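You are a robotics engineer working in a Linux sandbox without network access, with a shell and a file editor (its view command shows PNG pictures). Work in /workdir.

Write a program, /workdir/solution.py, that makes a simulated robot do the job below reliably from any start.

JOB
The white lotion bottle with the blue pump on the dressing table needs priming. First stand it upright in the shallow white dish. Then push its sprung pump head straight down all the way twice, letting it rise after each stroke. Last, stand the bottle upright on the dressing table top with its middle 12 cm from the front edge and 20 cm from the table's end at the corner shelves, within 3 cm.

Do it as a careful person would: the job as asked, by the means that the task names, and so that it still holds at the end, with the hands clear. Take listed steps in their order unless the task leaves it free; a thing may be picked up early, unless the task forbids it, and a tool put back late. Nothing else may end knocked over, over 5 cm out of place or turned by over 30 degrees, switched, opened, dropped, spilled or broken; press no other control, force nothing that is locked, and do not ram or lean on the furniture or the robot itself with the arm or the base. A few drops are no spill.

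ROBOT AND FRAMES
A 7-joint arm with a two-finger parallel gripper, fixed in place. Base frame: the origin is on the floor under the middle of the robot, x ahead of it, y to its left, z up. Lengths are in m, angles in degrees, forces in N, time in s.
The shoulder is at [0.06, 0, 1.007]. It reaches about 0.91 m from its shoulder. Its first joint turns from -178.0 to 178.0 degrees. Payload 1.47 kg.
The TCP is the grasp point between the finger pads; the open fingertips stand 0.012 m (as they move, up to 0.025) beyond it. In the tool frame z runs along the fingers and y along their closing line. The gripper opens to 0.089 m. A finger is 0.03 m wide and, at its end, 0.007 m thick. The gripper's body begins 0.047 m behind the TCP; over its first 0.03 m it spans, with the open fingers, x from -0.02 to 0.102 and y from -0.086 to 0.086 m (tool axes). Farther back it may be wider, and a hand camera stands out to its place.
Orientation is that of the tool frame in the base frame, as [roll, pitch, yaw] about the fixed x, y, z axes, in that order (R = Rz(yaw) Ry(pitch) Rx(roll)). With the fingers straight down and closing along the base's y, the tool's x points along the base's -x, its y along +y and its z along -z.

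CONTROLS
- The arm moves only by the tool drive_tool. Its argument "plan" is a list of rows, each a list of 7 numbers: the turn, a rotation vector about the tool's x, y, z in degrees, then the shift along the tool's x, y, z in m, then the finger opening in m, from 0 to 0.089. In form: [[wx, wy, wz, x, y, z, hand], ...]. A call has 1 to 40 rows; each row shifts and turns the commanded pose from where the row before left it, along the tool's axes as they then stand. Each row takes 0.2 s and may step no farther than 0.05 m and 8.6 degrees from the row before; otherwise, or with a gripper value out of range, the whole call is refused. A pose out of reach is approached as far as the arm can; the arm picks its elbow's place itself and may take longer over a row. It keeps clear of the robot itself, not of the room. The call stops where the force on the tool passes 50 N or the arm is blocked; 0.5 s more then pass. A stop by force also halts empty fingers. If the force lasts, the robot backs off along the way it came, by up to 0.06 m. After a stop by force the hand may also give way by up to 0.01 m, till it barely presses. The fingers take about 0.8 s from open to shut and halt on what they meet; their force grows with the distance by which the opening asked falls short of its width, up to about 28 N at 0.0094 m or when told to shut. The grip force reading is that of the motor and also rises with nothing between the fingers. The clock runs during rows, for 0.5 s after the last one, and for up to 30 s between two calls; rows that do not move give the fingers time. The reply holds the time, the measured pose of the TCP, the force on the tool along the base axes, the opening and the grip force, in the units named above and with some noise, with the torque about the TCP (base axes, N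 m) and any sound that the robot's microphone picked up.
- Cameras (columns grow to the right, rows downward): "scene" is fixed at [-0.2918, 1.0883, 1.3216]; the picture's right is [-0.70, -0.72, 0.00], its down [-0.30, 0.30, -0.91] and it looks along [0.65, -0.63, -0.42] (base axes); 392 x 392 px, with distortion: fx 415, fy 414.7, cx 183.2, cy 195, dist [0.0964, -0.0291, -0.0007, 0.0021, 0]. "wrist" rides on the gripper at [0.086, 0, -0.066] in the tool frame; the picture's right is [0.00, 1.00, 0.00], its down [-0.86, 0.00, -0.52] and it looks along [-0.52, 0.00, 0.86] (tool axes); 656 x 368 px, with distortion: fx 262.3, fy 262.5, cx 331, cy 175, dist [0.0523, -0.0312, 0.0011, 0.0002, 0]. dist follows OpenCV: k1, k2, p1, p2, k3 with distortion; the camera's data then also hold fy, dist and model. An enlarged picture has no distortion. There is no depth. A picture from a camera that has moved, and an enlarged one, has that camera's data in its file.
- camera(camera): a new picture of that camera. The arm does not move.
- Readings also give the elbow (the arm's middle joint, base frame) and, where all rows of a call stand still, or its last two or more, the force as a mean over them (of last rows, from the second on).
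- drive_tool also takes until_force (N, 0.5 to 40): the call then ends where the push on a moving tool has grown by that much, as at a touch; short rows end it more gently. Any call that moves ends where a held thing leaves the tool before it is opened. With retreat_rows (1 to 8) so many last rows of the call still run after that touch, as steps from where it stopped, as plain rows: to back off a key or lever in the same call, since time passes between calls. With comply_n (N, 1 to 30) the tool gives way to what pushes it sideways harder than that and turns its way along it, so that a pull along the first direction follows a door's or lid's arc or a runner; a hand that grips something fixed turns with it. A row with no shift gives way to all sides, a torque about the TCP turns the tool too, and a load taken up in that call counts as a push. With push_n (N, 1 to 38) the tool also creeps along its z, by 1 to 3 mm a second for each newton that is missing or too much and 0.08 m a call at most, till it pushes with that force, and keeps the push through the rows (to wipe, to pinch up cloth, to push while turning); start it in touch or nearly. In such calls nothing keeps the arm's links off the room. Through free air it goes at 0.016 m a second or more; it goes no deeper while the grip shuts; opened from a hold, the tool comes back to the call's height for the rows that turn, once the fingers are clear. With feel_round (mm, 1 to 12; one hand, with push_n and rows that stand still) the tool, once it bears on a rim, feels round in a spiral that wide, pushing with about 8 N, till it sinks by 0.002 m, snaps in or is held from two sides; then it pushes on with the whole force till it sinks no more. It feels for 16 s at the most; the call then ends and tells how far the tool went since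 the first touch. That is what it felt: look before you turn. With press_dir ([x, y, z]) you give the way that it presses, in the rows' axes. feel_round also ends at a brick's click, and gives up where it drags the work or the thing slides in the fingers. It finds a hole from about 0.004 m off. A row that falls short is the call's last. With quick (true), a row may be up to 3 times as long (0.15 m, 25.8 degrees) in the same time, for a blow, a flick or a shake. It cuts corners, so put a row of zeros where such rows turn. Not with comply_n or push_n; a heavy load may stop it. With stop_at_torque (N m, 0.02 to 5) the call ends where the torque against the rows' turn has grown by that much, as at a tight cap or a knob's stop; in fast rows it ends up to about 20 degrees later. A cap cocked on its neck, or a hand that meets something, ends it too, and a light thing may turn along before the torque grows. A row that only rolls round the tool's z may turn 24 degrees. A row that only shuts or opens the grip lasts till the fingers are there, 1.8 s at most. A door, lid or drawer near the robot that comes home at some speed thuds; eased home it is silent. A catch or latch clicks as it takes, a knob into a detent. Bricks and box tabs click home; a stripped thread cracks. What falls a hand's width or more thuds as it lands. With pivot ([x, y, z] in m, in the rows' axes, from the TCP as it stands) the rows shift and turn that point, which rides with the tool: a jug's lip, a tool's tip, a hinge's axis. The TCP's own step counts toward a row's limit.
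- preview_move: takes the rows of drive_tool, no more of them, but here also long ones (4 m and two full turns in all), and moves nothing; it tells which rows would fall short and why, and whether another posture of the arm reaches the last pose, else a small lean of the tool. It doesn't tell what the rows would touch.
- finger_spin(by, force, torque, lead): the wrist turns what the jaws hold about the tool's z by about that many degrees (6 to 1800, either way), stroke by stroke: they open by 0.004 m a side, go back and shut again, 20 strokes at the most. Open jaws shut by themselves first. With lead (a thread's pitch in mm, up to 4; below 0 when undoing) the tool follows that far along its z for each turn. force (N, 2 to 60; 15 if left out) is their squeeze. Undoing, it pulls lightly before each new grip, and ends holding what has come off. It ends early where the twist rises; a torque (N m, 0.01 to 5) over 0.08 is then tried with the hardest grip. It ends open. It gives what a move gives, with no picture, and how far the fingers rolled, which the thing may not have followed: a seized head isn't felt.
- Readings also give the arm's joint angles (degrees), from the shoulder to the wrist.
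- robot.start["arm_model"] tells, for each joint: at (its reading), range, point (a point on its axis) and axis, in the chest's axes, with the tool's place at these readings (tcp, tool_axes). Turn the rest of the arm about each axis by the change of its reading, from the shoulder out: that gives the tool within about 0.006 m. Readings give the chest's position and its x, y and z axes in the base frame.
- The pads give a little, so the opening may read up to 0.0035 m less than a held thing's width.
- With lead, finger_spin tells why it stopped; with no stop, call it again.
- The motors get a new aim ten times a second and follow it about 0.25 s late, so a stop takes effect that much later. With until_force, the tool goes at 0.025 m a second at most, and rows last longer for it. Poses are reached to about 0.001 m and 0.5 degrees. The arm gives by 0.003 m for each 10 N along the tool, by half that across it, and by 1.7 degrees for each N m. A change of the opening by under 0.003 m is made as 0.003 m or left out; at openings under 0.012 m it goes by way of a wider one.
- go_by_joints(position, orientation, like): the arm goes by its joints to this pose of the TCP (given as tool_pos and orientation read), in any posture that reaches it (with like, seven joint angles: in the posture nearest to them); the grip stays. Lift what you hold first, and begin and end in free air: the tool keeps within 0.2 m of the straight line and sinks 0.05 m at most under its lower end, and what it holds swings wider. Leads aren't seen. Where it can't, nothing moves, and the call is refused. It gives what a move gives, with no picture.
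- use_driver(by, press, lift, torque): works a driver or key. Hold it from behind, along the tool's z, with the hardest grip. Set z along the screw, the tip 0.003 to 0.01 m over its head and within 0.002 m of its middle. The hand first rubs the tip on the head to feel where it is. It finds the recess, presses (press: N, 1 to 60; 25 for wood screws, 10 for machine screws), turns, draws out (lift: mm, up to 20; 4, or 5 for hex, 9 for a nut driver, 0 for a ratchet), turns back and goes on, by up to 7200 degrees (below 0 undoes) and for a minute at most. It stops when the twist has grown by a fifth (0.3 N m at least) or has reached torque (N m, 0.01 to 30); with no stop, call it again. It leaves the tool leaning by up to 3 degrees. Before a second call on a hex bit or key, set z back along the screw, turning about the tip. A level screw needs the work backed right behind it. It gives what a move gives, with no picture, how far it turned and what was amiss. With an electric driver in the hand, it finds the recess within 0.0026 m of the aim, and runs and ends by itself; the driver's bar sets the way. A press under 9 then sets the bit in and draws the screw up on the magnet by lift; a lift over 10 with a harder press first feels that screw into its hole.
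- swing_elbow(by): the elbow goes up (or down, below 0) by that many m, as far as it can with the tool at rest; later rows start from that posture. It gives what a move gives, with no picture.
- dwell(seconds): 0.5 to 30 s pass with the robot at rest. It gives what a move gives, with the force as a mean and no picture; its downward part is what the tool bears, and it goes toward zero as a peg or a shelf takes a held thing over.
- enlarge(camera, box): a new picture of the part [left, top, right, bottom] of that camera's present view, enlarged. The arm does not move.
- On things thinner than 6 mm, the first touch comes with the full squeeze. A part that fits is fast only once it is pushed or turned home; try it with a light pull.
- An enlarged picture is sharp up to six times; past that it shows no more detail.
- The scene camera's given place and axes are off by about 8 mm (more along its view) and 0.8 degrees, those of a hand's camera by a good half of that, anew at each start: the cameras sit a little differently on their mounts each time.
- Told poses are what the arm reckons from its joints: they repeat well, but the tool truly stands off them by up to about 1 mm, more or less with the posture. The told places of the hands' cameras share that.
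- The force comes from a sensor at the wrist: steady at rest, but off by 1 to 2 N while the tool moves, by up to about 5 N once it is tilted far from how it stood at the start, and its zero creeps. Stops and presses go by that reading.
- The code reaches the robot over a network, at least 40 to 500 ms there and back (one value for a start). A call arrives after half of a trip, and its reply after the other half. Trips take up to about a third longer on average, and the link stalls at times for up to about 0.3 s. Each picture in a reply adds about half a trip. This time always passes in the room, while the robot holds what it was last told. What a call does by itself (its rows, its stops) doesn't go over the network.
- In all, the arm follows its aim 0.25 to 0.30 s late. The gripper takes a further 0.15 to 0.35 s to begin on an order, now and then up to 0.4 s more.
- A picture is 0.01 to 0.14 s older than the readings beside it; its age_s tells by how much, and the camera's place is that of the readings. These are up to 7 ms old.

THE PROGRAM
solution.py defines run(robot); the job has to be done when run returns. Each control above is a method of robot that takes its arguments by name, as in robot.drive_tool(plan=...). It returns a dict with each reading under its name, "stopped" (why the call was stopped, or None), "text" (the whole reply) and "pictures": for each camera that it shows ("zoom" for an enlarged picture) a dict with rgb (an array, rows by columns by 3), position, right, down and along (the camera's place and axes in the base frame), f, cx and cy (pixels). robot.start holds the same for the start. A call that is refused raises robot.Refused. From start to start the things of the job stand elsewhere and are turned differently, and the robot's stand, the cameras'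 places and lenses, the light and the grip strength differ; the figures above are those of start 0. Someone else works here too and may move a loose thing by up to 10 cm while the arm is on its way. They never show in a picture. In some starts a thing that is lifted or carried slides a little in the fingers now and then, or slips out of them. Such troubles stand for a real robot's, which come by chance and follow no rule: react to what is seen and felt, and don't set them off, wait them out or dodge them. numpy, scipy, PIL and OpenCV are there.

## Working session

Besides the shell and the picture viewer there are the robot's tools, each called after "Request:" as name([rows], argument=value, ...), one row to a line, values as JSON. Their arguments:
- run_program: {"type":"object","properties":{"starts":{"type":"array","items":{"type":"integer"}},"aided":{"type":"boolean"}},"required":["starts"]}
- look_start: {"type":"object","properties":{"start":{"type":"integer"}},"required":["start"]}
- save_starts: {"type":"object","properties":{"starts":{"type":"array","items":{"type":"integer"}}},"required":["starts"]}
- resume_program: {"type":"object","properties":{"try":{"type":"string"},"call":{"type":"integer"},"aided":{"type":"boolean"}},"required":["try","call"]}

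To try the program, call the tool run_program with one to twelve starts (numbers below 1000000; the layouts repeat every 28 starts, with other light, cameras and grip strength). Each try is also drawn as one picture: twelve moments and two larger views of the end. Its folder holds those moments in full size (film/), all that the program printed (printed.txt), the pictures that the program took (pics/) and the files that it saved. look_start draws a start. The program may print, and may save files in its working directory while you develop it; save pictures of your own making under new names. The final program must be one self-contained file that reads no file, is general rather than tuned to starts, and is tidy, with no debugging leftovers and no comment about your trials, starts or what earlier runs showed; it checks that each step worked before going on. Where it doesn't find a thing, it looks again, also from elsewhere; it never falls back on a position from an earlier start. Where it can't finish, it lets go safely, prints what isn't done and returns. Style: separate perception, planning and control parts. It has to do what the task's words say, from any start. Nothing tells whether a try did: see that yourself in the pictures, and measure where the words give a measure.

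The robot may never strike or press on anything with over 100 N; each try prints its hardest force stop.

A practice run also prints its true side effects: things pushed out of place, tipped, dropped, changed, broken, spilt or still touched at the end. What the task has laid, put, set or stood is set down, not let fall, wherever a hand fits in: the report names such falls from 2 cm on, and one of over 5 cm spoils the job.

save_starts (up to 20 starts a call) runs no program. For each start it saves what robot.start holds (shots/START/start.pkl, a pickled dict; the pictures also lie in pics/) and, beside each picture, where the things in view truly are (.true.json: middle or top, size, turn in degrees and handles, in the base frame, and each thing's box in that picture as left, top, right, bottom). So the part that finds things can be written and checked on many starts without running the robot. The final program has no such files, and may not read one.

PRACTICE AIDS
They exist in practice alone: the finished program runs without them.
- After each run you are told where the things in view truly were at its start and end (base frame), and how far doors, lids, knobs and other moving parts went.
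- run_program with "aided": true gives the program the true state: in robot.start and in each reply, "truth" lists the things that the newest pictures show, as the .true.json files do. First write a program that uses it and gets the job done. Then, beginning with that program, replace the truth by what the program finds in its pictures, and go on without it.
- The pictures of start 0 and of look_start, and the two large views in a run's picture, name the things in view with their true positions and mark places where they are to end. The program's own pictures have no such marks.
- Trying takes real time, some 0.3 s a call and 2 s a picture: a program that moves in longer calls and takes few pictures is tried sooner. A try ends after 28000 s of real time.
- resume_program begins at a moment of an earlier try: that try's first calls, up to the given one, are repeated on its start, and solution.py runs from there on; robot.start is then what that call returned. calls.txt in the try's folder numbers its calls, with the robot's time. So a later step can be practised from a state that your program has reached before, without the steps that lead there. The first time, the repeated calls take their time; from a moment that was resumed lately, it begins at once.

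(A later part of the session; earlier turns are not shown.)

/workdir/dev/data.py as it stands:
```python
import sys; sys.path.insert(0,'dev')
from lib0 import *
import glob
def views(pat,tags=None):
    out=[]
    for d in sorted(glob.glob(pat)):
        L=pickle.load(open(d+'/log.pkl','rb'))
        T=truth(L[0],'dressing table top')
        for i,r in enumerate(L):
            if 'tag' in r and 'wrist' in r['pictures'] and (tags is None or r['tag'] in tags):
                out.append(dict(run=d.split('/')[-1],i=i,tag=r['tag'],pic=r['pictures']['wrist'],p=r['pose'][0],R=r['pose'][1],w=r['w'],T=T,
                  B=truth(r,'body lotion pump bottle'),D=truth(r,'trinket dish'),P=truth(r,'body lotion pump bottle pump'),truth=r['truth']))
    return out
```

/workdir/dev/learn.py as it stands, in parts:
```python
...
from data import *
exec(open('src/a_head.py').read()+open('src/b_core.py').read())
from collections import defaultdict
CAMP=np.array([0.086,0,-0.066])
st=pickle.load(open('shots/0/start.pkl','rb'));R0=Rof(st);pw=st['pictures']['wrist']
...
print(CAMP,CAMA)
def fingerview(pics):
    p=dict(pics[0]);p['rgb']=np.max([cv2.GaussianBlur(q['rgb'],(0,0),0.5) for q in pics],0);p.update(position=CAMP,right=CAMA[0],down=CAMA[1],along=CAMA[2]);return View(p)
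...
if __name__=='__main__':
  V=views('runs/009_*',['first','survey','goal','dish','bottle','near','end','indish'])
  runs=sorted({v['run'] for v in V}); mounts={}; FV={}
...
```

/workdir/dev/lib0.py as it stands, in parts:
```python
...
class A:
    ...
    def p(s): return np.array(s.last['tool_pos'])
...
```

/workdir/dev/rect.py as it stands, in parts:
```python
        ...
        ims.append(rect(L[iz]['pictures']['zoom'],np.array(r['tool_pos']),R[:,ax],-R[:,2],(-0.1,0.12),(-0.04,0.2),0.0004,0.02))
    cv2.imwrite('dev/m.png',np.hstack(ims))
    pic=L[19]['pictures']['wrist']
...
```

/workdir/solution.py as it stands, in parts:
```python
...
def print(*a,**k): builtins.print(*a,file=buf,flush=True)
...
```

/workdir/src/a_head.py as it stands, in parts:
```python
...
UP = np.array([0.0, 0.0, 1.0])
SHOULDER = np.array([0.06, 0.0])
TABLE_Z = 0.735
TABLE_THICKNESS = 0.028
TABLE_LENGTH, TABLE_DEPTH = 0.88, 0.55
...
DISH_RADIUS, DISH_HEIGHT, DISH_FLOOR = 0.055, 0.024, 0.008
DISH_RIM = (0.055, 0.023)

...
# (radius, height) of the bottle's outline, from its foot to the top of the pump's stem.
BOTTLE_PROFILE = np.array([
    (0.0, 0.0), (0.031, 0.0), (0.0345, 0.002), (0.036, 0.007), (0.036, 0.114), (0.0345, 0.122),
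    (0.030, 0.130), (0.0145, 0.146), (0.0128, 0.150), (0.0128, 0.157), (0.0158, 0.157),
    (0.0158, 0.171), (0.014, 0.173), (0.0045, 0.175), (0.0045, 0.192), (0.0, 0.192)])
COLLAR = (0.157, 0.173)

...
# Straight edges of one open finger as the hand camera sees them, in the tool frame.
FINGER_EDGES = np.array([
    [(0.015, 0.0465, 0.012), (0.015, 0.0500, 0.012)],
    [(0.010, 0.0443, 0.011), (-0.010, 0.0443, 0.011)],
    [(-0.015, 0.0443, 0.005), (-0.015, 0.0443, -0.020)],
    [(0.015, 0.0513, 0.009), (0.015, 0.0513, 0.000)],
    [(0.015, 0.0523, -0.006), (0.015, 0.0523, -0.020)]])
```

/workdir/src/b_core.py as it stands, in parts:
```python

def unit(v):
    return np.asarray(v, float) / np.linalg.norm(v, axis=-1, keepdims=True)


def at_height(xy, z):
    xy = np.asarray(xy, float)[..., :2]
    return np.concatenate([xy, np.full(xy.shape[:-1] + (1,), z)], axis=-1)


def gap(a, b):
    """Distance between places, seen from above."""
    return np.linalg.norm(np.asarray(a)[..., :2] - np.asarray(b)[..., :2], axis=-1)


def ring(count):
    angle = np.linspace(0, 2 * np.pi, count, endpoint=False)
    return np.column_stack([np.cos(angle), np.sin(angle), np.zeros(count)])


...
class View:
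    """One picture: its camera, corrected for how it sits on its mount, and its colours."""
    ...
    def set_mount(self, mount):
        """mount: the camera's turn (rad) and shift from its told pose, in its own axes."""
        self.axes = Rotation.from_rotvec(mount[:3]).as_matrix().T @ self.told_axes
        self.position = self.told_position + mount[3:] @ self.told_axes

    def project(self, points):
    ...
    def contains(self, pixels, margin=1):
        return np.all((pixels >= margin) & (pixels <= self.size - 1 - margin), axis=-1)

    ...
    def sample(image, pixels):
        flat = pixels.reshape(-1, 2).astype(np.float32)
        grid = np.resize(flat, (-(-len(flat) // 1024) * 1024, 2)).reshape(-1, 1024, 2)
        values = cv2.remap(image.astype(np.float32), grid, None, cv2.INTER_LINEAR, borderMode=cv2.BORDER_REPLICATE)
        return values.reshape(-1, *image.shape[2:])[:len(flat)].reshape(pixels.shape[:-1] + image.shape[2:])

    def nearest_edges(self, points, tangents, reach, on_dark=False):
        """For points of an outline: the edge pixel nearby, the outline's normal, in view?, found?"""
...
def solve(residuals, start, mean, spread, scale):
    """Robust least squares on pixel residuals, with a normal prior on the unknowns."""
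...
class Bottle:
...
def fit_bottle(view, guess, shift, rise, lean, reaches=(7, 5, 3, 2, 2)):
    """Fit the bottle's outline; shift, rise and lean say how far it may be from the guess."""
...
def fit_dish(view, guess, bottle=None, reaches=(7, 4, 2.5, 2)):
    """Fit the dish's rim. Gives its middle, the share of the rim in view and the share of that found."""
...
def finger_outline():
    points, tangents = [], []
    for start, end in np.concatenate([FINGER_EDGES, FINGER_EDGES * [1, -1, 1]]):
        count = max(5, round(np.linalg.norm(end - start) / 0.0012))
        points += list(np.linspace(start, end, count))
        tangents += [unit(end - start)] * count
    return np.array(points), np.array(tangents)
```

```bash
cd /workdir && python3 - <<'E'
s=open('src/a_head.py').read()
s=s.replace("DISH_RIM = (0.055, 0.023)","DISH_RIM = (0.0545, 0.023)")
a=s.index("BOTTLE_PROFILE = np.array([");b=s.index("COLLAR =")
s=s[:a]+'''BOTTLE_PROFILE = np.array([
    (0.0, 0.0), (0.031, 0.0), (0.0345, 0.002), (0.0362, 0.007), (0.0362, 0.116), (0.035, 0.123),
    (0.030, 0.130), (0.021, 0.138), (0.0145, 0.146), (0.013, 0.150), (0.013, 0.157), (0.0153, 0.157),
    (0.0153, 0.1705), (0.0135, 0.172), (0.0037, 0.175), (0.0037, 0.190), (0.0, 0.190)])
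'''+s[b:]
a=s.index("FINGER_EDGES = np.array([");b=s.index("def unit")
s=s[:a]+'''FINGER_EDGES = np.array([
    [(0.015, 0.0465, 0.0111), (0.015, 0.0500, 0.0111)],
    [(0.010, 0.0440, 0.011), (-0.010, 0.0440, 0.011)],
    [(-0.015, 0.0447, 0.005), (-0.015, 0.0447, -0.020)],
    [(0.015, 0.0518, 0.009), (0.015, 0.0518, 0.000)],
    [(0.015, 0.0527, -0.006), (0.015, 0.0527, -0.020)]])
CAMERA_PLACE = np.array([0.086, 0.0, -0.066])
CAMERA_AXES = np.array([(0.0, 1.0, 0.0), (-0.8557, 0.0, -0.5175), (-0.5175, 0.0, 0.8557)])


'''+s[b:]
open('src/a_head.py','w').write(s)
s=open('dev/learn.py').read()
a=s.index("CAMP=np.array");b=s.index("def fingerview")
s=s[:a]+"CAMP,CAMA=CAMERA_PLACE,CAMERA_AXES\n"+s[b:]
open('dev/learn.py','w').write(s)
E
time python3 dev/learn.py
```

```text
[ 0.0865 -0.0004 -0.0658] [[-1.000e-04  1.000e+00  3.000e-04]
 [-8.552e-01  1.000e-04 -5.182e-01]
 [-5.182e-01 -4.000e-04  8.552e-01]]
009_start1 [ 0.03 -0.21 -0.2 ] [-1.6  3.2 -1.5] coarse [-1.  3. -1.] inl 0.9 0.35
009_start10 [-0.08  0.51 -0.07] [ 0.9 -0.3  3.3] coarse [ 3.00000000e+00 -1.04083409e-14  3.00000000e+00] inl 0.89 0.37
009_start2 [-0.48  0.19 -0.15] [ 3.6  1.4 -3.3] coarse [ 5.  2. -3.] inl 0.91 0.35
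009_start3 [ 0.13  0.28 -0.37] [ 4.2 -2.1 -1.1] coarse [ 5. -1. -1.] inl 0.8 0.46
009_start4 [-0.42  0.39  0.14] [-1.3  0.9 -2.8] coarse [-1.04083409e-14  2.00000000e+00 -3.00000000e+00] inl 0.82 0.46
009_start5 [-0.21 -0.17 -0.27] [0.9 6.2 3.2] coarse [-1.04083409e-14  6.00000000e+00  3.00000000e+00] inl 0.89 0.4
009_start6 [-0.54 -0.16  0.43] [-3.7 -1.8 -0.6] coarse [-3.00000000e+00 -1.04083409e-14 -1.00000000e+00] inl 0.83 0.47
009_start7 [-0.35 -0.05  0.11] [-3.5 -2.5  4. ] coarse [-3. -2.  5.] inl 0.82 0.42
009_start8 [0.33 0.05 0.19] [-2.1 -2.2  8.5] coarse [-2. -3.  9.] inl 0.82 0.4
009_start9 [-0.2  -0.04 -0.33] [ 1.8 -0.1  2.6] coarse [ 2.00000000e+00 -1.04083409e-14  3.00000000e+00] inl 0.89 0.39
b000 r34 669 [-0.17  0.13  0.44]
b000 r35 27 [-0.26  0.07  0.3 ]
b004 r35 105 [0.07 0.41 0.66]
b004 r36 606 [-0.55  0.09  0.42]
b008 r36 134 [-0.58  0.05  0.34]
b050 r36 3159 [0.01 0.34 0.68]
b108 r36 136 [-0.33 -0.05  0.33]
b112 r00 346 [-0.25 -0.    0.33]
b116 r00 135 [0.26 0.44 0.71]
b120 r00 586 [0.38 0.61 0.87]
b124 r00 137 [0.66 0.88 1.09]
b128 r00 585 [-0.28  0.25  0.61]
b132 r00 50 [-1.12 -0.92 -0.62]
b136 r00 69 [-1.16 -0.98 -0.82]
b140 r00 18 [-1.13 -0.95 -0.87]
b144 r00 108 [-0.55 -0.28  0.17]
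b148 r00 96 [0.2  0.47 0.82]
b152 r13 39 [-0.31  0.33  0.76]
b156 r16 1396 [-1.07 -0.73 -0.24]
b160 r16 265 [-0.88 -0.54 -0.15]
b164 r16 259 [-0.82 -0.39 -0.09]
b168 r16 761 [-1.02 -0.64 -0.31]
b172 r04 174 [-1.56 -1.08  0.03]
b172 r05 5 [-1.27 -1.21 -1.01]
b172 r14 153 [-2.07 -1.3  -0.91]
b172 r15 82 [-1.4  -0.92 -0.64]
b176 r04 167 [-1.81 -1.44 -0.74]
b176 r05 2 [-1.13 -1.12 -1.11]
b180 r04 118 [-1.54 -1.1  -0.11]
b180 r05 1 [-1.05 -1.05 -1.05]
b184 r04 144 [-1.27 -0.83  0.07]
b184 r05 4 [-2.3  -1.67 -1.  ]
b188 r04 83 [-0.83 -0.29  0.59]
b192 r04 546 [-1.24 -0.6   0.24]
b192 r05 19 [-0.69 -0.53  0.8 ]
d-1 918 [-0.35  0.03  0.4 ]
d0 1518 [-1.08 -0.71 -0.28]
d1 1802 [-0.48 -0.15  0.23]
(0, 1) [-1.   -0.96] [0.83 0.82]
(0, -1) [-0.86 -0.77] [0.92 0.91]
(1, 1) [-0.87 -0.83] [0.58 0.59]
(1, -1) [0.12 0.19] [0.61 0.59]
(2, 1) [-0.04 -0.04] [0.56 0.55]
(2, -1) [0.8  0.81] [0.55 0.55]
(3, 1) [0.07 0.08] [0.6 0.6]
(3, -1) [1.01 0.99] [0.59 0.58]
(4, 1) [-0.3 -0.2] [0.56 0.57]
(4, -1) [1.01 0.94] [0.75 0.6 ]Traceback (most recent call last):
  File "<stdin>", line 9, in <module>
ValueError: substring not found

real	0m4.464s
user	0m3.679s
sys	0m1.023s
```

```bash
cd /workdir && python3 - <<'E'
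s=open('src/a_head.py').read()
s=s.replace("DISH_RIM = (0.055, 0.023)","DISH_RIM = (0.0545, 0.023)")
a=s.index("BOTTLE_PROFILE = np.array([");b=s.index("COLLAR =")
s=s[:a]+'''BOTTLE_PROFILE = np.array([
    (0.0, 0.0), (0.031, 0.0), (0.0345, 0.002), (0.0362, 0.007), (0.0362, 0.116), (0.035, 0.123),
    (0.030, 0.130), (0.021, 0.138), (0.0145, 0.146), (0.013, 0.150), (0.013, 0.157), (0.0153, 0.157),
    (0.0153, 0.1705), (0.0135, 0.172), (0.0037, 0.175), (0.0037, 0.190), (0.0, 0.190)])
'''+s[b:]
a=s.index("FINGER_EDGES = np.array([")
s=s[:a]+'''FINGER_EDGES = np.array([
    [(0.015, 0.0465, 0.0111), (0.015, 0.0500, 0.0111)],
    [(0.010, 0.0440, 0.011), (-0.010, 0.0440, 0.011)],
    [(-0.015, 0.0447, 0.005), (-0.015, 0.0447, -0.020)],
    [(0.015, 0.0518, 0.009), (0.015, 0.0518, 0.000)],
    [(0.015, 0.0527, -0.006), (0.015, 0.0527, -0.020)]])
CAMERA_PLACE = np.array([0.086, 0.0, -0.066])
CAMERA_AXES = np.array([(0.0, 1.0, 0.0), (-0.8557, 0.0, -0.5175), (-0.5175, 0.0, 0.8557)])


'''
open('src/a_head.py','w').write(s)
s=open('dev/learn.py').read()
a=s.index("CAMP=np.array");b=s.index("def fingerview")
s=s[:a]+"CAMP,CAMA=CAMERA_PLACE,CAMERA_AXES\nnp.set_printoptions(suppress=True)\n"+s[b:]
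open('dev/learn.py','w').write(s)
E
time python3 dev/learn.py
```

```text
009_start1 [ 0.01 -0.21 -0.17] [-1.7  3.1 -1.8] coarse [-2.  2. -1.] inl 0.94 0.28
009_start10 [-0.12  0.51 -0.06] [ 1.  -0.5  3.2] coarse [ 2. -1.  3.] inl 0.95 0.21
009_start2 [-0.51  0.2  -0.17] [ 3.5  1.2 -3.5] coarse [ 5.  1. -3.] inl 0.93 0.29
009_start3 [ 0.11  0.27 -0.4 ] [ 4.2 -2.2 -1.4] coarse [ 5. -2. -1.] inl 0.92 0.32
009_start4 [-0.47  0.4   0.16] [-1.4  0.8 -2.7] coarse [-0.  1. -3.] inl 0.89 0.38
009_start5 [-0.23 -0.18 -0.26] [0.9 6.1 2.9] coarse [-0.  5.  3.] inl 0.92 0.28
009_start6 [-0.58 -0.17  0.44] [-3.7 -2.  -0.7] coarse [-4. -1. -1.] inl 0.9 0.35
009_start7 [-0.38 -0.03  0.11] [-3.5 -2.8  3.8] coarse [-4. -2.  3.] inl 0.87 0.38
009_start8 [0.35 0.09 0.16] [-2.3 -2.1  8.1] coarse [-3. -3.  9.] inl 0.86 0.33
009_start9 [-0.21 -0.08 -0.33] [ 2.  -0.2  2.2] coarse [ 2. -1.  3.] inl 0.93 0.25
b000 r34 580 [-0.11  0.19  0.48]
b000 r35 26 [-0.06  0.07  0.61]
b004 r35 96 [0.03 0.37 0.66]
b004 r36 677 [-0.47 -0.01  0.33]
b008 r36 132 [-0.71 -0.13  0.16]
b050 r36 3165 [-0.13  0.16  0.49]
b108 r36 136 [-0.5  -0.3   0.15]
b112 r00 135 [-0.52 -0.25  0.03]
b116 r00 344 [-0.41 -0.17  0.09]
b120 r00 805 [-0.34 -0.1   0.14]
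b124 r00 136 [0.03 0.26 0.5 ]
b128 r00 511 [-0.36  0.05  0.49]
b132 r00 43 [-0.4  -0.2  -0.02]
b136 r00 137 [-0.15  0.06  0.31]
b140 r00 39 [-0.64 -0.49 -0.22]
b144 r00 115 [-0.48 -0.14  0.63]
b148 r00 189 [0.07 0.5  0.77]
b152 r13 48 [-0.2   0.22  0.6 ]
b156 r15 1536 [-0.64 -0.29 -0.01]
b160 r15 258 [-0.32  0.03  0.37]
b164 r15 254 [-0.24  0.18  0.45]
b168 r14 19 [-2.09 -0.25  0.32]
b168 r15 856 [-0.51 -0.07  0.26]
b172 r04 258 [-0.87 -0.37  0.24]
b172 r09 1 [-0.2 -0.2 -0.2]
b172 r11 1 [0.87 0.87 0.87]
b172 r13 2 [-0.89 -0.8  -0.7 ]
b172 r14 33 [-2.02 -0.8  -0.35]
b176 r04 173 [-1.16 -0.73 -0.27]
b180 r04 120 [-0.87 -0.5  -0.08]
b184 r04 131 [-0.49 -0.2   0.19]
b188 r04 530 [-0.15  0.59  1.34]
d-1 917 [0.23 0.62 0.97]
d0 1519 [-0.45 -0.09  0.29]
d1 1800 [-0.07  0.2   0.58]
(0, 1) [-0.59 -0.57] [0.88 0.88]
(0, -1) [-0.51 -0.49] [0.92 0.94]
(1, 1) [-0.04 -0.  ] [0.64 0.64]
(1, -1) [0.12 0.18] [0.57 0.56]
(2, 1) [-0.16 -0.17] [0.57 0.56]
(2, -1) [-0.1 -0.1] [0.57 0.56]
(3, 1) [-0.18 -0.19] [0.59 0.59]
(3, -1) [-0.1  -0.11] [0.61 0.59]
(4, 1) [-0.49 -0.39] [0.6 0.6]
(4, -1) [0.08 0.11] [0.77 0.77]
real	0m4.964s
user	0m4.095s
sys	0m1.050s
```

```bash
cd /workdir && python3 - <<'E'
import sys; sys.path.insert(0,'dev')
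from data import *
V=views('runs/009_*',['first','survey'])
ims=[]
for v in V:
    im=v['pic']['rgb'].copy(); cv2.putText(im,v['run'][4:]+v['tag'],(5,20),0,0.7,(255,0,0),2); ims.append(cv2.resize(im,None,fx=0.75,fy=0.75,interpolation=cv2.INTER_AREA))
M=np.vstack([np.hstack(ims[i:i+4]) for i in range(0,len(ims),4)])
cv2.imwrite('dev/m.png',M[...,::-1])
E
```

```text
(no output)
```

View /workdir/dev/m.png

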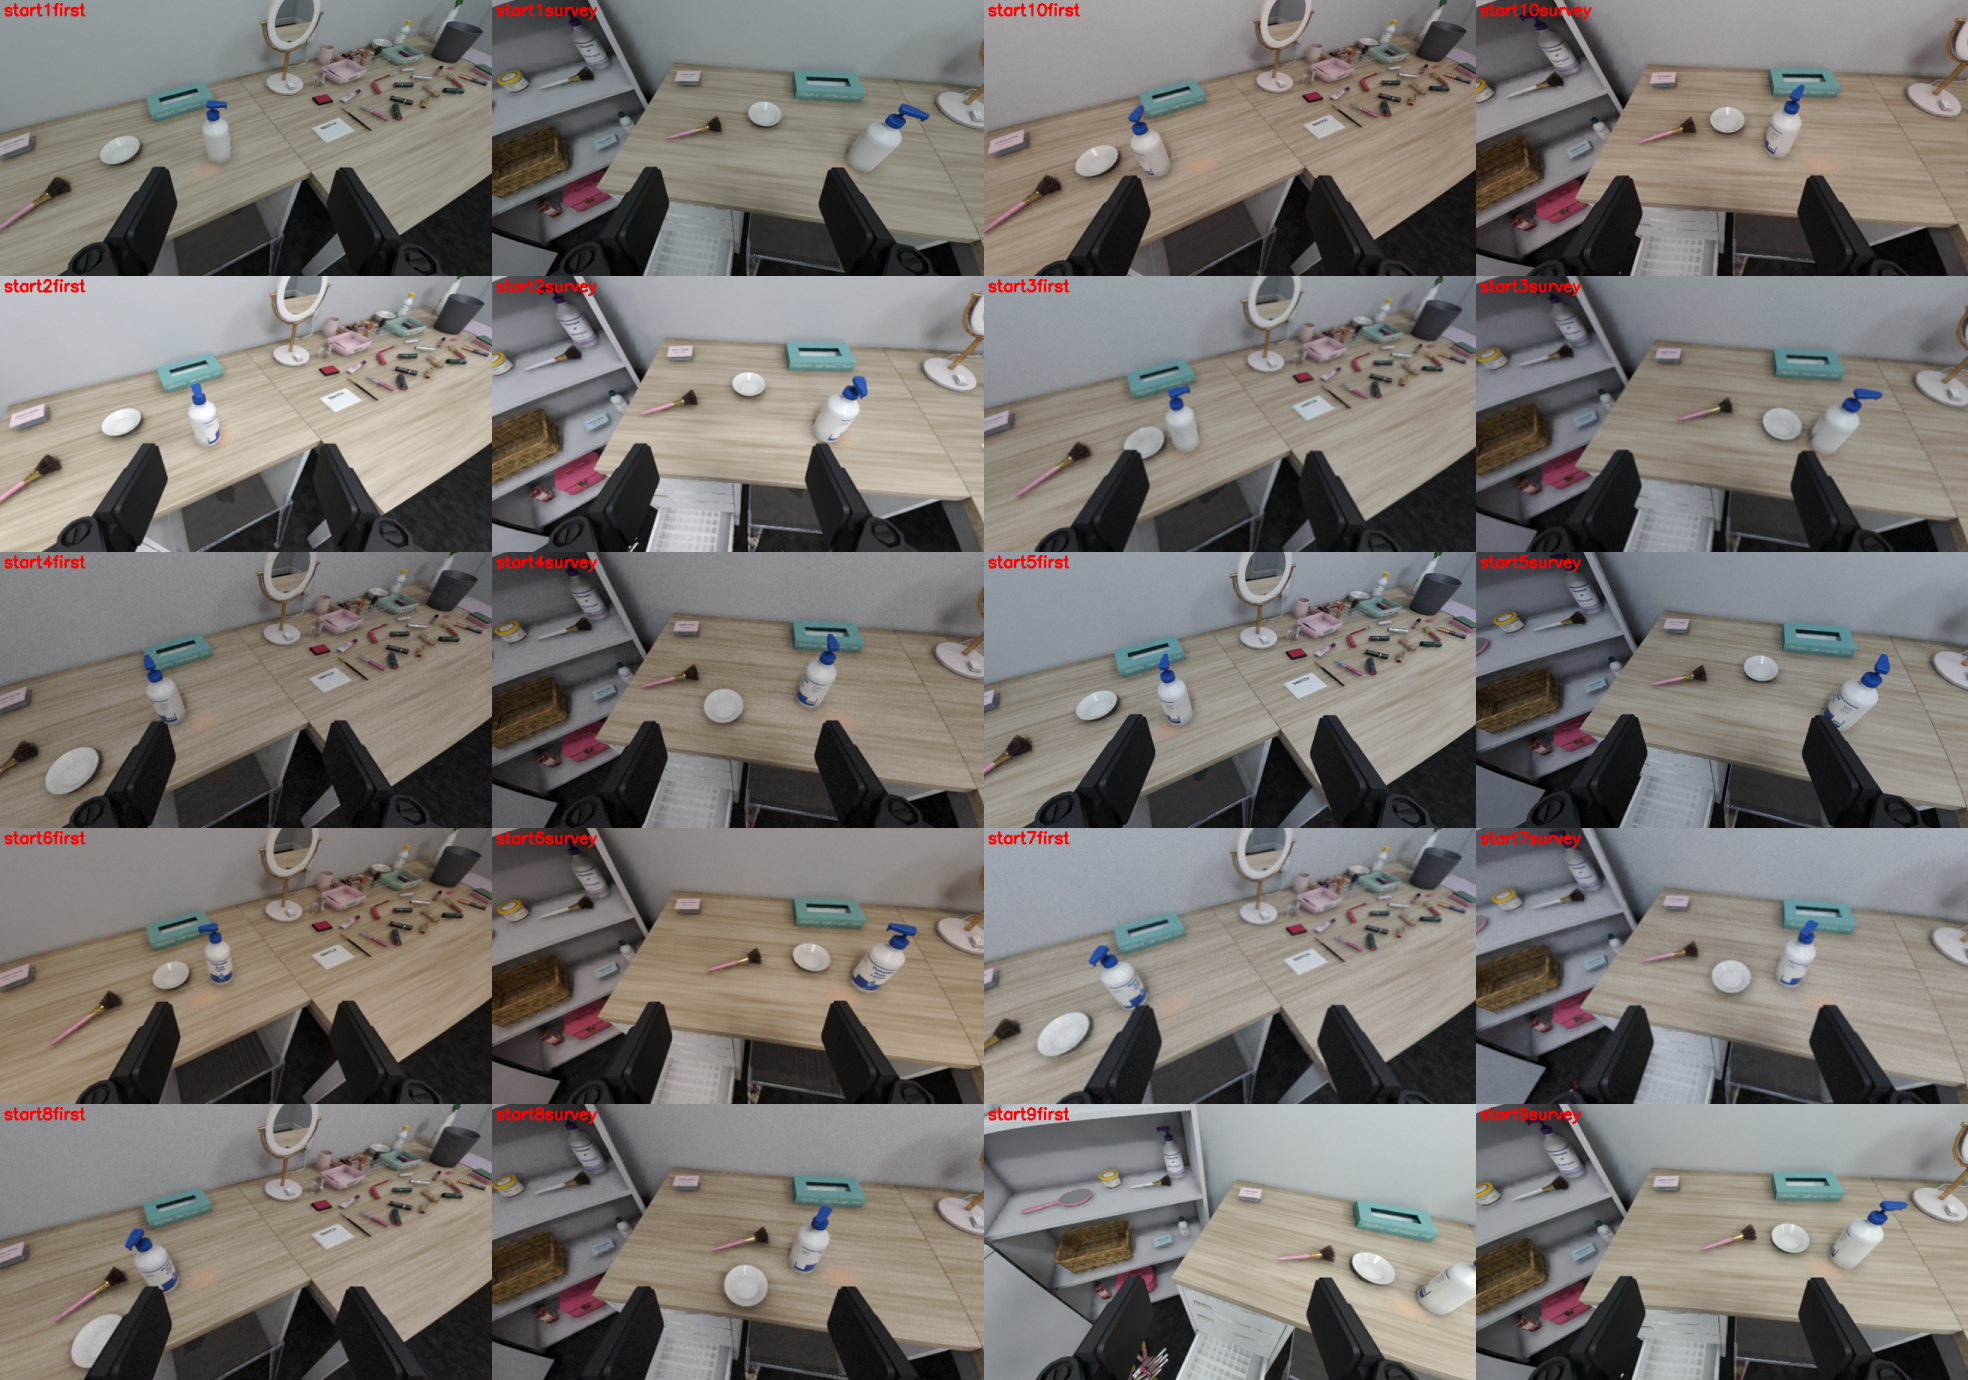

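```bash
cd /workdir && cat > src/c_find.py <<'E'


def fit_mount(pictures):
    """How the hand camera sits on its mount, from where pictures of the open hand show the fingers."""
    brightest = np.max([cv2.GaussianBlur(picture["rgb"], (0, 0), 0.5) for picture in pictures], axis=0)
    right, down, along = CAMERA_AXES
    view = View(dict(pictures[0], rgb=brightest, position=CAMERA_PLACE, right=right, down=down, along=along))
    points, tangents = finger_outline()
    level = cv2.GaussianBlur(np.exp(np.minimum(view.light, 4.6)), (0, 0), 1.5)
    slope = np.dstack([cv2.Sobel(level, -1, 1, 0), cv2.Sobel(level, -1, 0, 1)])
    run = unit(view.project(points + 1e-4 * tangents) - view.project(points))
    span = np.arange(-0.014, 0.0141, 0.001)
    shifts = np.stack(np.meshgrid(span, span, span[::2]), axis=-1).reshape(-1, 3)
    across = view.sample(slope, view.project(points - (shifts @ CAMERA_AXES)[:, None])) * run[:, ::-1] * [1, -1]
    mount = np.r_[0, 0, 0, shifts[np.argmax(np.abs(across.sum(axis=2)).mean(axis=1))]]
    for reach in (5, 3, 2):
        view.set_mount(mount)
        edges, normals, _, found = view.nearest_edges(points, tangents, reach, on_dark=True)

        def residuals(x):
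            view.set_mount(x)
            return 0.3 * np.sum((view.project(points[found]) - edges[found]) * normals[found], axis=1)

        mount = solve(residuals, mount, np.zeros(6), MOUNT_SPREAD, 0.1 * reach)
    return mount


@dataclass
class Table:
    corner: np.ndarray
    turn: float

    @property
    def axes(self):
        """Rows: along the front edge away from the shelves, and from the front edge to the back."""
        return np.array([[np.cos(self.turn), np.sin(self.turn)], [-np.sin(self.turn), np.cos(self.turn)]])

    def point(self, from_end, from_front):
        return self.corner + np.stack(np.broadcast_arrays(from_end, from_front), axis=-1) @ self.axes

    def local(self, points):
        return (np.asarray(points)[..., :2] - self.corner) @ self.axes.T

    def grid(self, step, beyond=0.0):
        return self.point(*np.meshgrid(np.arange(0, TABLE_LENGTH + beyond, step), np.arange(0, TABLE_DEPTH, step)))


def wood_mask(view):
    """The warm and fairly light pixels: the table top, as against the neutral walls, shelves and floor."""
    warm = cv2.GaussianBlur(view.warm, (0, 0), 1.2)
    plain = ~view.dark & (np.abs(view.green - np.median(view.green)) < 0.08)
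    split = np.mean(np.percentile(warm[plain], [10, 90]))
    for _ in range(5):
        split = (np.median(warm[plain & (warm < split)]) + np.median(warm[plain & (warm >= split)])) / 2
    wood = plain & (warm > split)
    return wood & (view.light > np.median(view.light[wood]) - 0.75) & (warm < np.median(warm[wood]) + 0.3)


def finger_mask(view):
    """The picture's lower parts that the fingers take up."""
    rows, columns = np.indices(view.dark.shape)
    side = np.abs(columns - view.centre[0]) / view.size[0]
    return cv2.dilate((view.dark & (rows > 0.55 * view.size[1]) & (side > 0.10) & (side < 0.42)
                       & (side - 0.25 < 1.2 * (rows / view.size[1] - 0.7) + 0.12)).astype(np.uint8), np.ones((5, 5))) > 0


def find_table(views):
    """The table's front corner at the shelves and its turn; None unless both edges there are seen."""
    step, strip = 0.01, 6
    span = np.arange(-1.3, 1.3, step)
    floor = at_height(np.stack(np.meshgrid(span, span), axis=-1), TABLE_Z)
    masks = [np.where(finger_mask(view), 0, np.where(wood_mask(view), 1.0, -1.0)) for view in views]
    votes = 0
    for view, mask in zip(views, masks):
        pixels = view.project(floor)
        votes = votes + view.sample(mask, pixels) * view.contains(pixels)
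    votes = np.clip(votes, -1, 1).astype(np.float32)
    length, depth = round(TABLE_LENGTH / step), round(TABLE_DEPTH / step)
    pattern = np.zeros((depth + strip, length + strip), np.float32)
    pattern[:2 * strip, strip:] = pattern[strip:, :2 * strip] = 1
    pattern[:strip] = pattern[:, :strip] = -1
    middle, best = 1.3 / step, (-np.inf, None)
    for turn in np.arange(-180, 180, 2.0):
        turned = cv2.warpAffine(votes, cv2.getRotationMatrix2D((middle, middle), turn, 1), votes.shape)
        _, score, _, place = cv2.minMaxLoc(cv2.matchTemplate(turned, pattern, cv2.TM_CCORR)[int(middle):])
        if score > best[0]:
            origin = Table(np.zeros(2), np.radians(turn))
            best = score, Table(origin.point((place[0] + strip - middle) * step, (place[1] + strip) * step), origin.turn)
    return fit_table(views, masks, best[1])


def fit_table(views, masks, table):
    """Fit the front edge and the end edge to where the wood ends in the pictures."""
    for reach in (0.04, 0.02):
        found = {"front": [], "end": []}
        steps = np.arange(-reach, reach, 0.001)
        for view, mask in zip(views, masks):
            eye = table.local(view.position)
            for name, size, k in (("front", TABLE_LENGTH, 1), ("end", TABLE_DEPTH, 0)):
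                # From outside, the wood ends at the lower edge of the top's side.
                z = TABLE_Z - (TABLE_THICKNESS if eye[k] < 0 else 0)
                along, across = np.meshgrid(np.arange(0.02, size - 0.05, 0.01), steps, indexing="ij")
                points = table.point(along, across) if k else table.point(across, along)
                pixels = view.project(at_height(points, z))
                values = view.sample(mask, pixels) * view.contains(pixels)
                cut = np.argmin(np.cumsum(values, axis=1), axis=1)
                clean = np.abs(values - np.sign(np.arange(len(steps)) - cut[:, None] - 0.5)).mean(axis=1) < 0.2
                clean &= (cut > 3) & (cut < len(steps) - 4)
                found[name] += list(points[np.arange(len(cut)), cut][clean] + 0.0005 * table.axes[k])
        if min(map(len, found.values())) < 20:
            return None

        def residuals(x):
            moved = Table(x[:2], x[2])
            return np.r_[moved.local(found["front"])[:, 1], moved.local(found["end"])[:, 0]] / 0.002

        guess = np.r_[table.corner, table.turn]
        x = solve(residuals, guess, guess, np.array([0.05, 0.05, 0.1]), reach / 0.01)
        table = Table(x[:2], x[2])
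    return table


def wood_colour(view, table):
    """The usual light, warmth and green of the table top in this picture."""
    pixels = view.project(at_height(table.grid(0.01), TABLE_Z))
    pixels = pixels[view.contains(pixels)]
    colours = view.sample(np.dstack([view.light, view.warm, view.green]), pixels[view.sample(view.dark, pixels) < 0.5])
    return np.median(colours, axis=0) if len(colours) else np.zeros(3)


def white_mask(view, table):
    """From 0 to 1: how white, as against wooden, each pixel looks."""
    light, warm, green = wood_colour(view, table)
    paler = np.clip((warm - view.warm - 0.03) / 0.08, 0, 1) * (view.warm > warm - 0.45)
    return paler * np.clip((view.light - light + 0.35) / 0.25, 0, 1) * (np.abs(view.green - green) < 0.1)


def best_places(grid, score, count, least):
    """The best scoring places of a grid that lie some way apart."""
    places, score = [], score.copy()
    while len(places) < count and score.max() > least:
        places.append(grid[np.argmax(score)])
        score[gap(grid, places[-1]) < 0.025] = -np.inf
    return places


def find_bottle(view, table):
    """The standing bottle: a blue collar on a white body, with the outline that it should have."""
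    grid = table.grid(0.005, beyond=0.1).reshape(-1, 2)
    grid = grid[view.sample(view.blue, view.project(at_height(grid, TABLE_Z + 0.168))) > 0.5]
    if not len(grid):
        return None
    toward = at_height(unit(view.position[:2] - grid), 0)
    beside = np.cross(UP, toward)
    white = white_mask(view, table)

    def share(mask, spots):
        points = [at_height(grid, TABLE_Z + 0.004 + z) + x * toward + y * beside for x, y, z in spots]
        return view.sample(mask, view.project(np.array(points))).mean(axis=0)

    score = share(view.blue, [(0.012, 0, 0.162), (0, 0.009, 0.166), (0, -0.009, 0.166)])
    score *= share(white, [(0.022, 0, 0.136), (0.033, 0, 0.124), (0, 0.028, 0.126), (0, -0.028, 0.126)])
    score += 0.5 * share(np.maximum(white, view.blue), [(0.018, y, z) for y in (-0.027, 0.027) for z in (0.01, 0.04, 0.08)])
    score -= 0.5 * share(white, [(0, y, z) for y in (-0.045, 0.045) for z in (0.01, 0.05, 0.09)] + [(0.048, 0, 0)] * 2)
    fits = [fit_bottle(view, Bottle(at_height(place, TABLE_Z + 0.004), UP), 0.01, 0.005, 0.5)
            for place in best_places(grid, score, 3, 0.6)]
    return max((fit for fit in fits if fit.support > GOOD_FIT), key=lambda fit: fit.support, default=None)


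def find_dish(view, table, bottle=None):
    """The middle of the dish: a white disc with a round rim of the right size."""
    grid = table.grid(0.005).reshape(-1, 2)
    grid = grid[view.contains(view.project(at_height(grid, TABLE_Z + DISH_HEIGHT)), 10)]
    if not len(grid):
        return None
    white = white_mask(view, table)

    def share(radius):
        return view.sample(white, view.project(at_height(grid, TABLE_Z + DISH_RIM[1])[:, None] + radius * ring(16))).mean(axis=1)

    score = (share(0.02) + 2 * share(DISH_RADIUS - 0.008)) / 3 - share(DISH_RADIUS + 0.009)
    fits = [fit_dish(view, place, bottle) for place in best_places(grid, score, 3, 0.3)]
    good = [(support, middle) for middle, in_view, support in fits if in_view > 0.4 and support > GOOD_FIT]
    return max(good, key=lambda fit: fit[0])[1] if good else None
E
cat >> src/a_head.py <<'E'
E
python3 - <<'E'
s=open('/workdir/src/a_head.py').read().rstrip()
s+='''
MOUNT_SPREAD = np.array([0.006, 0.006, 0.006, 0.004, 0.004, 0.004])
GOOD_FIT = 0.55


'''
open('/workdir/src/a_head.py','w').write(s)
E
head -5 src/b_core.py
cat > dev/ev.py <<'E'
import sys,time; sys.path.insert(0,'dev')
from data import *
exec(open('src/a_head.py').read()+open('src/b_core.py').read()+open('src/c_find.py').read())
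np.set_printoptions(suppress=True,precision=1,linewidth=200)
M=pickle.load(open('dev/mounts.pkl','rb'))
def ttable(T):
    y=np.radians(T['yaw']);t=Table(np.array(T['top'][:2]),y);return Table(t.point(-0.44,-0.20),y)
def rad(e,p):
    d=unit(np.array(p[:2])-SHOULDER);return np.array([e[:2]@d,e[:2]@[-d[1],d[0]]])*1e3
if __name__=='__main__':
  for run in sorted(M):
    V=views('runs/'+run);tag={}
    for v in V: tag.setdefault(v['tag'],v)
    t0=time.time();m=fit_mount([tag[k]['pic'] for k in('first','survey','goal','dish','bottle')]);t1=time.time()
    print(run,'mount err deg',np.degrees(m-M[run])[:3].round(2).tolist(),(m-M[run])[3:]*1e3,'t %.2f'%(t1-t0))
    T=ttable(V[0]['T'])
    for mm in (np.zeros(6),m):
        t0=time.time();tb=find_table([View(tag[k]['pic'],mm) for k in('first','survey')])
        print('  table',None if tb is None else (T.local(tb.point(0.2,0.12))-[0.2,0.12])*1e3,None if tb is None else round(np.degrees(tb.turn-T.turn),2),'t %.2f'%(time.time()-t0))
    o=[];o2=[]
    for v in V:
        if v['tag'] in('first','survey','dish','bottle','indish','end'):
            w=View(v['pic'],m);b=find_bottle(w,tb);d=find_dish(w,tb,b)
            o.append(v['tag']+(' none' if b is None else ' ??' if not v['B'] else ' %s%.1f %.2f'%(rad(b.foot-v['B']['centre'],b.foot),(b.foot[2]-v['B']['foot_top_z'][0])*1e3,b.support)))
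            o2.append(v['tag']+(' none' if d is None else ' ??' if not v['D'] else ' %s %.2f %.2f'%(rad(d-v['D']['centre'][:2],d),*fit_dish(w,d,b)[1:])))
    print('  B',' | '.join(o));print('  D',' | '.join(o2))
E
time python3 dev/ev.py
```

```text
def unit(v):
    return np.asarray(v, float) / np.linalg.norm(v, axis=-1, keepdims=True)

009_start1 mount err deg [-0.05, 0.11, 0.06] [-0.1 -1.   0.9] t 0.30
  table [-1.  -1.8] -0.51 t 0.24
  table [-2.4 -5.3] -0.33 t 0.24
  B first [ 1.6 -0.1]-0.8 0.93 | survey [ 0.1 -0.6]0.1 0.90 | dish none | bottle [ 0.3 -0.3]0.3 0.94 | indish [ 0.4 -0.9]1.2 0.87 | bottle [ 0.5 -0.8]0.5 0.89 | end [-0.1 -0.8]1.2 0.96
  D first [ 1.7 -1.2] 0.79 1.00 | survey [-0.4 -1.1] 0.92 1.00 | dish [ 0.6 -1. ] 0.99 1.00 | bottle [ 1.4 -1.4] 0.73 1.00 | indish [ 0.8 -0.9] 0.57 1.00 | bottle none | end [ 0.9 -1.3] 0.73 1.00
009_start10 mount err deg [0.14, -0.4, 0.11] [ 1.3 -0.6 -0.2] t 0.15
  table [-14.   -7.1] 0.13 t 0.25
  table [-9.9 -4.2] -0.03 t 0.23
  B first [2.5 2.9]1.3 0.92 | survey [2.4 2.7]-0.4 0.87 | dish none | bottle [0.7 1.5]0.5 0.90 | indish [1.  1.5]1.0 0.90 | bottle [1.5 1.5]0.9 0.89 | end [0.3 1.4]1.5 0.90
  D first [5.8 4.3] 0.74 1.00 | survey [2.7 3. ] 0.96 1.00 | dish [1.5 1.5] 1.00 1.00 | bottle [3.2 2.5] 0.72 0.99 | indish none | bottle none | end [1.2 1.8] 0.77 1.00
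009_start2 mount err deg [0.45, -0.1, 0.12] [ 1.1  0.2 -0.6] t 0.26
  table [-11.5   1.7] -0.02 t 0.24
  table [-6.8 -1.3] -0.18 t 0.24
  B first [ 7.1 -0.2]0.2 0.74 | survey [3.5 0.1]1.3 0.83 | dish none | bottle [ 2.4 -0.8]1.1 0.77 | indish [ 1.6 -0.2]2.3 0.63 | bottle none | end [ 1.6 -0.2]1.9 0.77
  D first [8.6 0.2] 0.83 0.97 | survey [6.5 0.3] 1.00 1.00 | dish [3.  0.1] 1.00 1.00 | bottle [6.3 0.9] 0.78 0.94 | indish [5.1 0.6] 0.60 0.97 | bottle [5.1 0.8] 0.96 0.68 | end [ 8.  -0.6] 0.80 0.90
009_start3 mount err deg [-0.09, -0.21, 0.22] [ 0.5  0.6 -0.1] t 0.15
  table [-8.7 -8. ] -0.21 t 0.24
  table [-4.9 -6.8] -0.27 t 0.24
  B first [-1.3  2. ]-0.3 0.80 | survey [-2.2  1.1]-2.5 0.95 | dish [-1.3  2. ]-1.4 0.95 | bottle [-1.7  1.7]-0.9 0.94 | indish [-1.6  1. ]-0.8 0.87 | bottle [-0.8  1. ]-0.9 0.92 | end [-2.5  1.6]-0.2 0.95
  D first [-0.5  1.6] 0.74 1.00 | survey [-3.4  1.9] 1.00 1.00 | dish [-1.   1.2] 1.00 1.00 | bottle [-0.7  1.2] 0.70 1.00 | indish [-1.4  1.1] 0.68 1.00 | bottle [-1.5  1.1] 0.68 1.00 | end [-2.9  2.2] 0.73 1.00
009_start4 mount err deg [0.45, -0.35, -0.04] [ 1.1  0.2 -0.4] t 0.25
  table [-9.6 -1.8] 0.1 t 0.26
  table [-10.9  -3.7] 0.03 t 0.25
  B first [4.3 2.9]1.9 0.86 | survey [8.4 1.8]-2.4 0.82 | dish [3.1 1.8]0.5 0.86 | bottle [1.8 1.8]1.8 0.90 | indish [3.8 0. ]0.6 0.80 | bottle [2.6 0.3]1.2 0.86 | end [1.5 1.1]2.3 0.91
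  D first [5.7 2.4] 0.79 0.94 | survey [4.1 2.3] 1.00 1.00 | dish [2.7 0.6] 1.00 0.99 | bottle [3.5 1.5] 0.48 1.00 | indish [2.2 0.7] 0.68 1.00 | bottle [2.4 0.5] 0.68 0.99 | end [3.1 1. ] 0.63 1.00
009_start5 mount err deg [0.15, 0.11, 0.13] [-0.8 -1.3 -0.1] t 0.16
  table [-9.8  1.8] -0.31 t 0.23
  table [-4.7 -2.6] -0.29 t 0.23
  B first [4.  0.5]-0.6 0.86 | survey [1.5 0.2]0.6 0.86 | dish none | bottle [1.2 1. ]1.6 0.93 | indish [0.9 0.5]2.2 0.84 | bottle [1.  0.4]1.9 0.79 | end [-0.1  0.2]5.4 0.67
  D first [ 4.6 -0.4] 0.75 1.00 | survey [ 3.6 -1. ] 0.91 1.00 | dish [3.1 0.1] 1.00 1.00 | bottle [4.5 0.8] 0.73 1.00 | indish none | bottle none | end [ 3.4 -1.1] 0.73 0.99
009_start6 mount err deg [0.59, 0.12, -0.32] [ 0.4  1.  -0.8] t 0.25
  table [-0.9 -2.4] -0.19 t 0.24
  table [-6.  -2.2] -0.02 t 0.23
  B first [18.4 -0.2]-6.2 0.84 | survey [5.  0.4]4.1 0.84 | dish [ 2.  -0.4]5.6 0.60 | bottle [ 1.7 -1.3]2.0 0.91 | indish [ 3.1 -1.2]1.1 0.81 | bottle [ 1.4 -1.7]2.4 0.84 | end [ 1.2 -2.1]2.1 0.89
  D first [ 5.  -1.8] 0.83 1.00 | survey [ 7.7 -1. ] 0.98 1.00 | dish [ 3.3 -1.8] 1.00 1.00 | bottle [ 2.9 -1.9] 0.68 1.00 | indish [ 2.6 -1.7] 0.68 0.98 | bottle none | end [ 8.7 -3.9] 0.87 0.68
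009_start7 mount err deg [0.42, -0.06, -0.02] [-0.   0.9 -0.5] t 0.16
  table [-2.  -5.5] -0.17 t 0.25
  table [-6.4 -2.7] -0.05 t 0.24
  B first [ 1.3 -1.5]2.3 0.79 | survey [ 9.6 -0.8]-2.4 0.72 | dish [2.1 0.6]0.5 0.77 | bottle [5.3 0.2]-0.1 0.79 | indish [6.7 0.4]-1.3 0.63 | bottle [5.3 0.6]-0.8 0.69 | end none
  D first [ 2.7 -0.9] 1.00 1.00 | survey [3.3 1. ] 1.00 1.00 | dish [2.3 0.5] 1.00 1.00 | bottle none | indish [ 1.7 -0. ] 0.78 0.98 | bottle [1.5 0.5] 0.74 0.99 | end none
009_start8 mount err deg [-0.26, -0.18, -0.18] [-0.1 -0.9  0.2] t 0.25
  table [ -4.2 -13.6] -0.31 t 0.23
  table [-5.5 -6.9] -0.2 t 0.23
  B first [-1.8  2.2]0.4 0.83 | survey [3.4 0.3]-2.3 0.76 | dish [0.3 0.7]-0.5 0.84 | bottle [4.3 2. ]-2.5 0.80 | indish [4.7 2.3]-2.2 0.73 | bottle [4.3 2.4]-2.0 0.79 | end [1.6 1.1]-5.9 0.59
  D first [-2.1  2.1] 0.61 1.00 | survey [-1.8  1. ] 1.00 1.00 | dish [-1.   0.5] 1.00 1.00 | bottle none | indish [-1.5  0.8] 0.68 1.00 | bottle [-1.5  0.7] 0.68 1.00 | end none
009_start9 mount err deg [0.23, 0.03, 0.11] [-0.5  0.1 -0.6] t 0.14
  table [-6.2 -5.6] -0.24 t 0.23
  table [-4.4 -4.5] -0.05 t 0.23
  B first [ 1.7 -0. ]1.2 0.90 | survey [0.7 0.4]1.6 0.90 | dish [0.2 1.4]1.3 0.82 | bottle [0.4 0.6]0.3 0.95 | indish [0.3 0.9]1.3 0.87 | bottle [0.9 0.8]1.1 0.88 | end [0.5 0.6]1.1 0.95
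  D first [ 3.2 -0.6] 0.79 1.00 | survey [ 2.1 -0.1] 1.00 1.00 | dish [1.3 0.5] 1.00 1.00 | bottle [1.7 0.5] 0.57 1.00 | indish [0.6 0.6] 0.68 1.00 | bottle [0.7 0.5] 0.68 1.00 | end [ 1.8 -0.3] 0.72 0.98
real	0m16.011s
user	0m15.430s
sys	0m0.944s
```

```bash
cd /workdir && python3 - <<'E'
import sys; sys.path.insert(0,'dev')
from data import *
V=views('runs/009_*',['over'])
ims=[];seen=set()
for v in V:
    k=(v['run'],v['i']>40)
    if k in seen: continue
    seen.add(k)
    im=v['pic']['rgb'].copy(); cv2.putText(im,v['run'][4:]+' %d'%v['i'],(5,20),0,0.7,(255,0,0),2); ims.append(cv2.resize(im,None,fx=0.75,fy=0.75,interpolation=cv2.INTER_AREA))
M=np.vstack([np.hstack(ims[i:i+4]) for i in range(0,len(ims),4)])
cv2.imwrite('dev/m.png',M[...,::-1])
E
```

```text
(no output)
```

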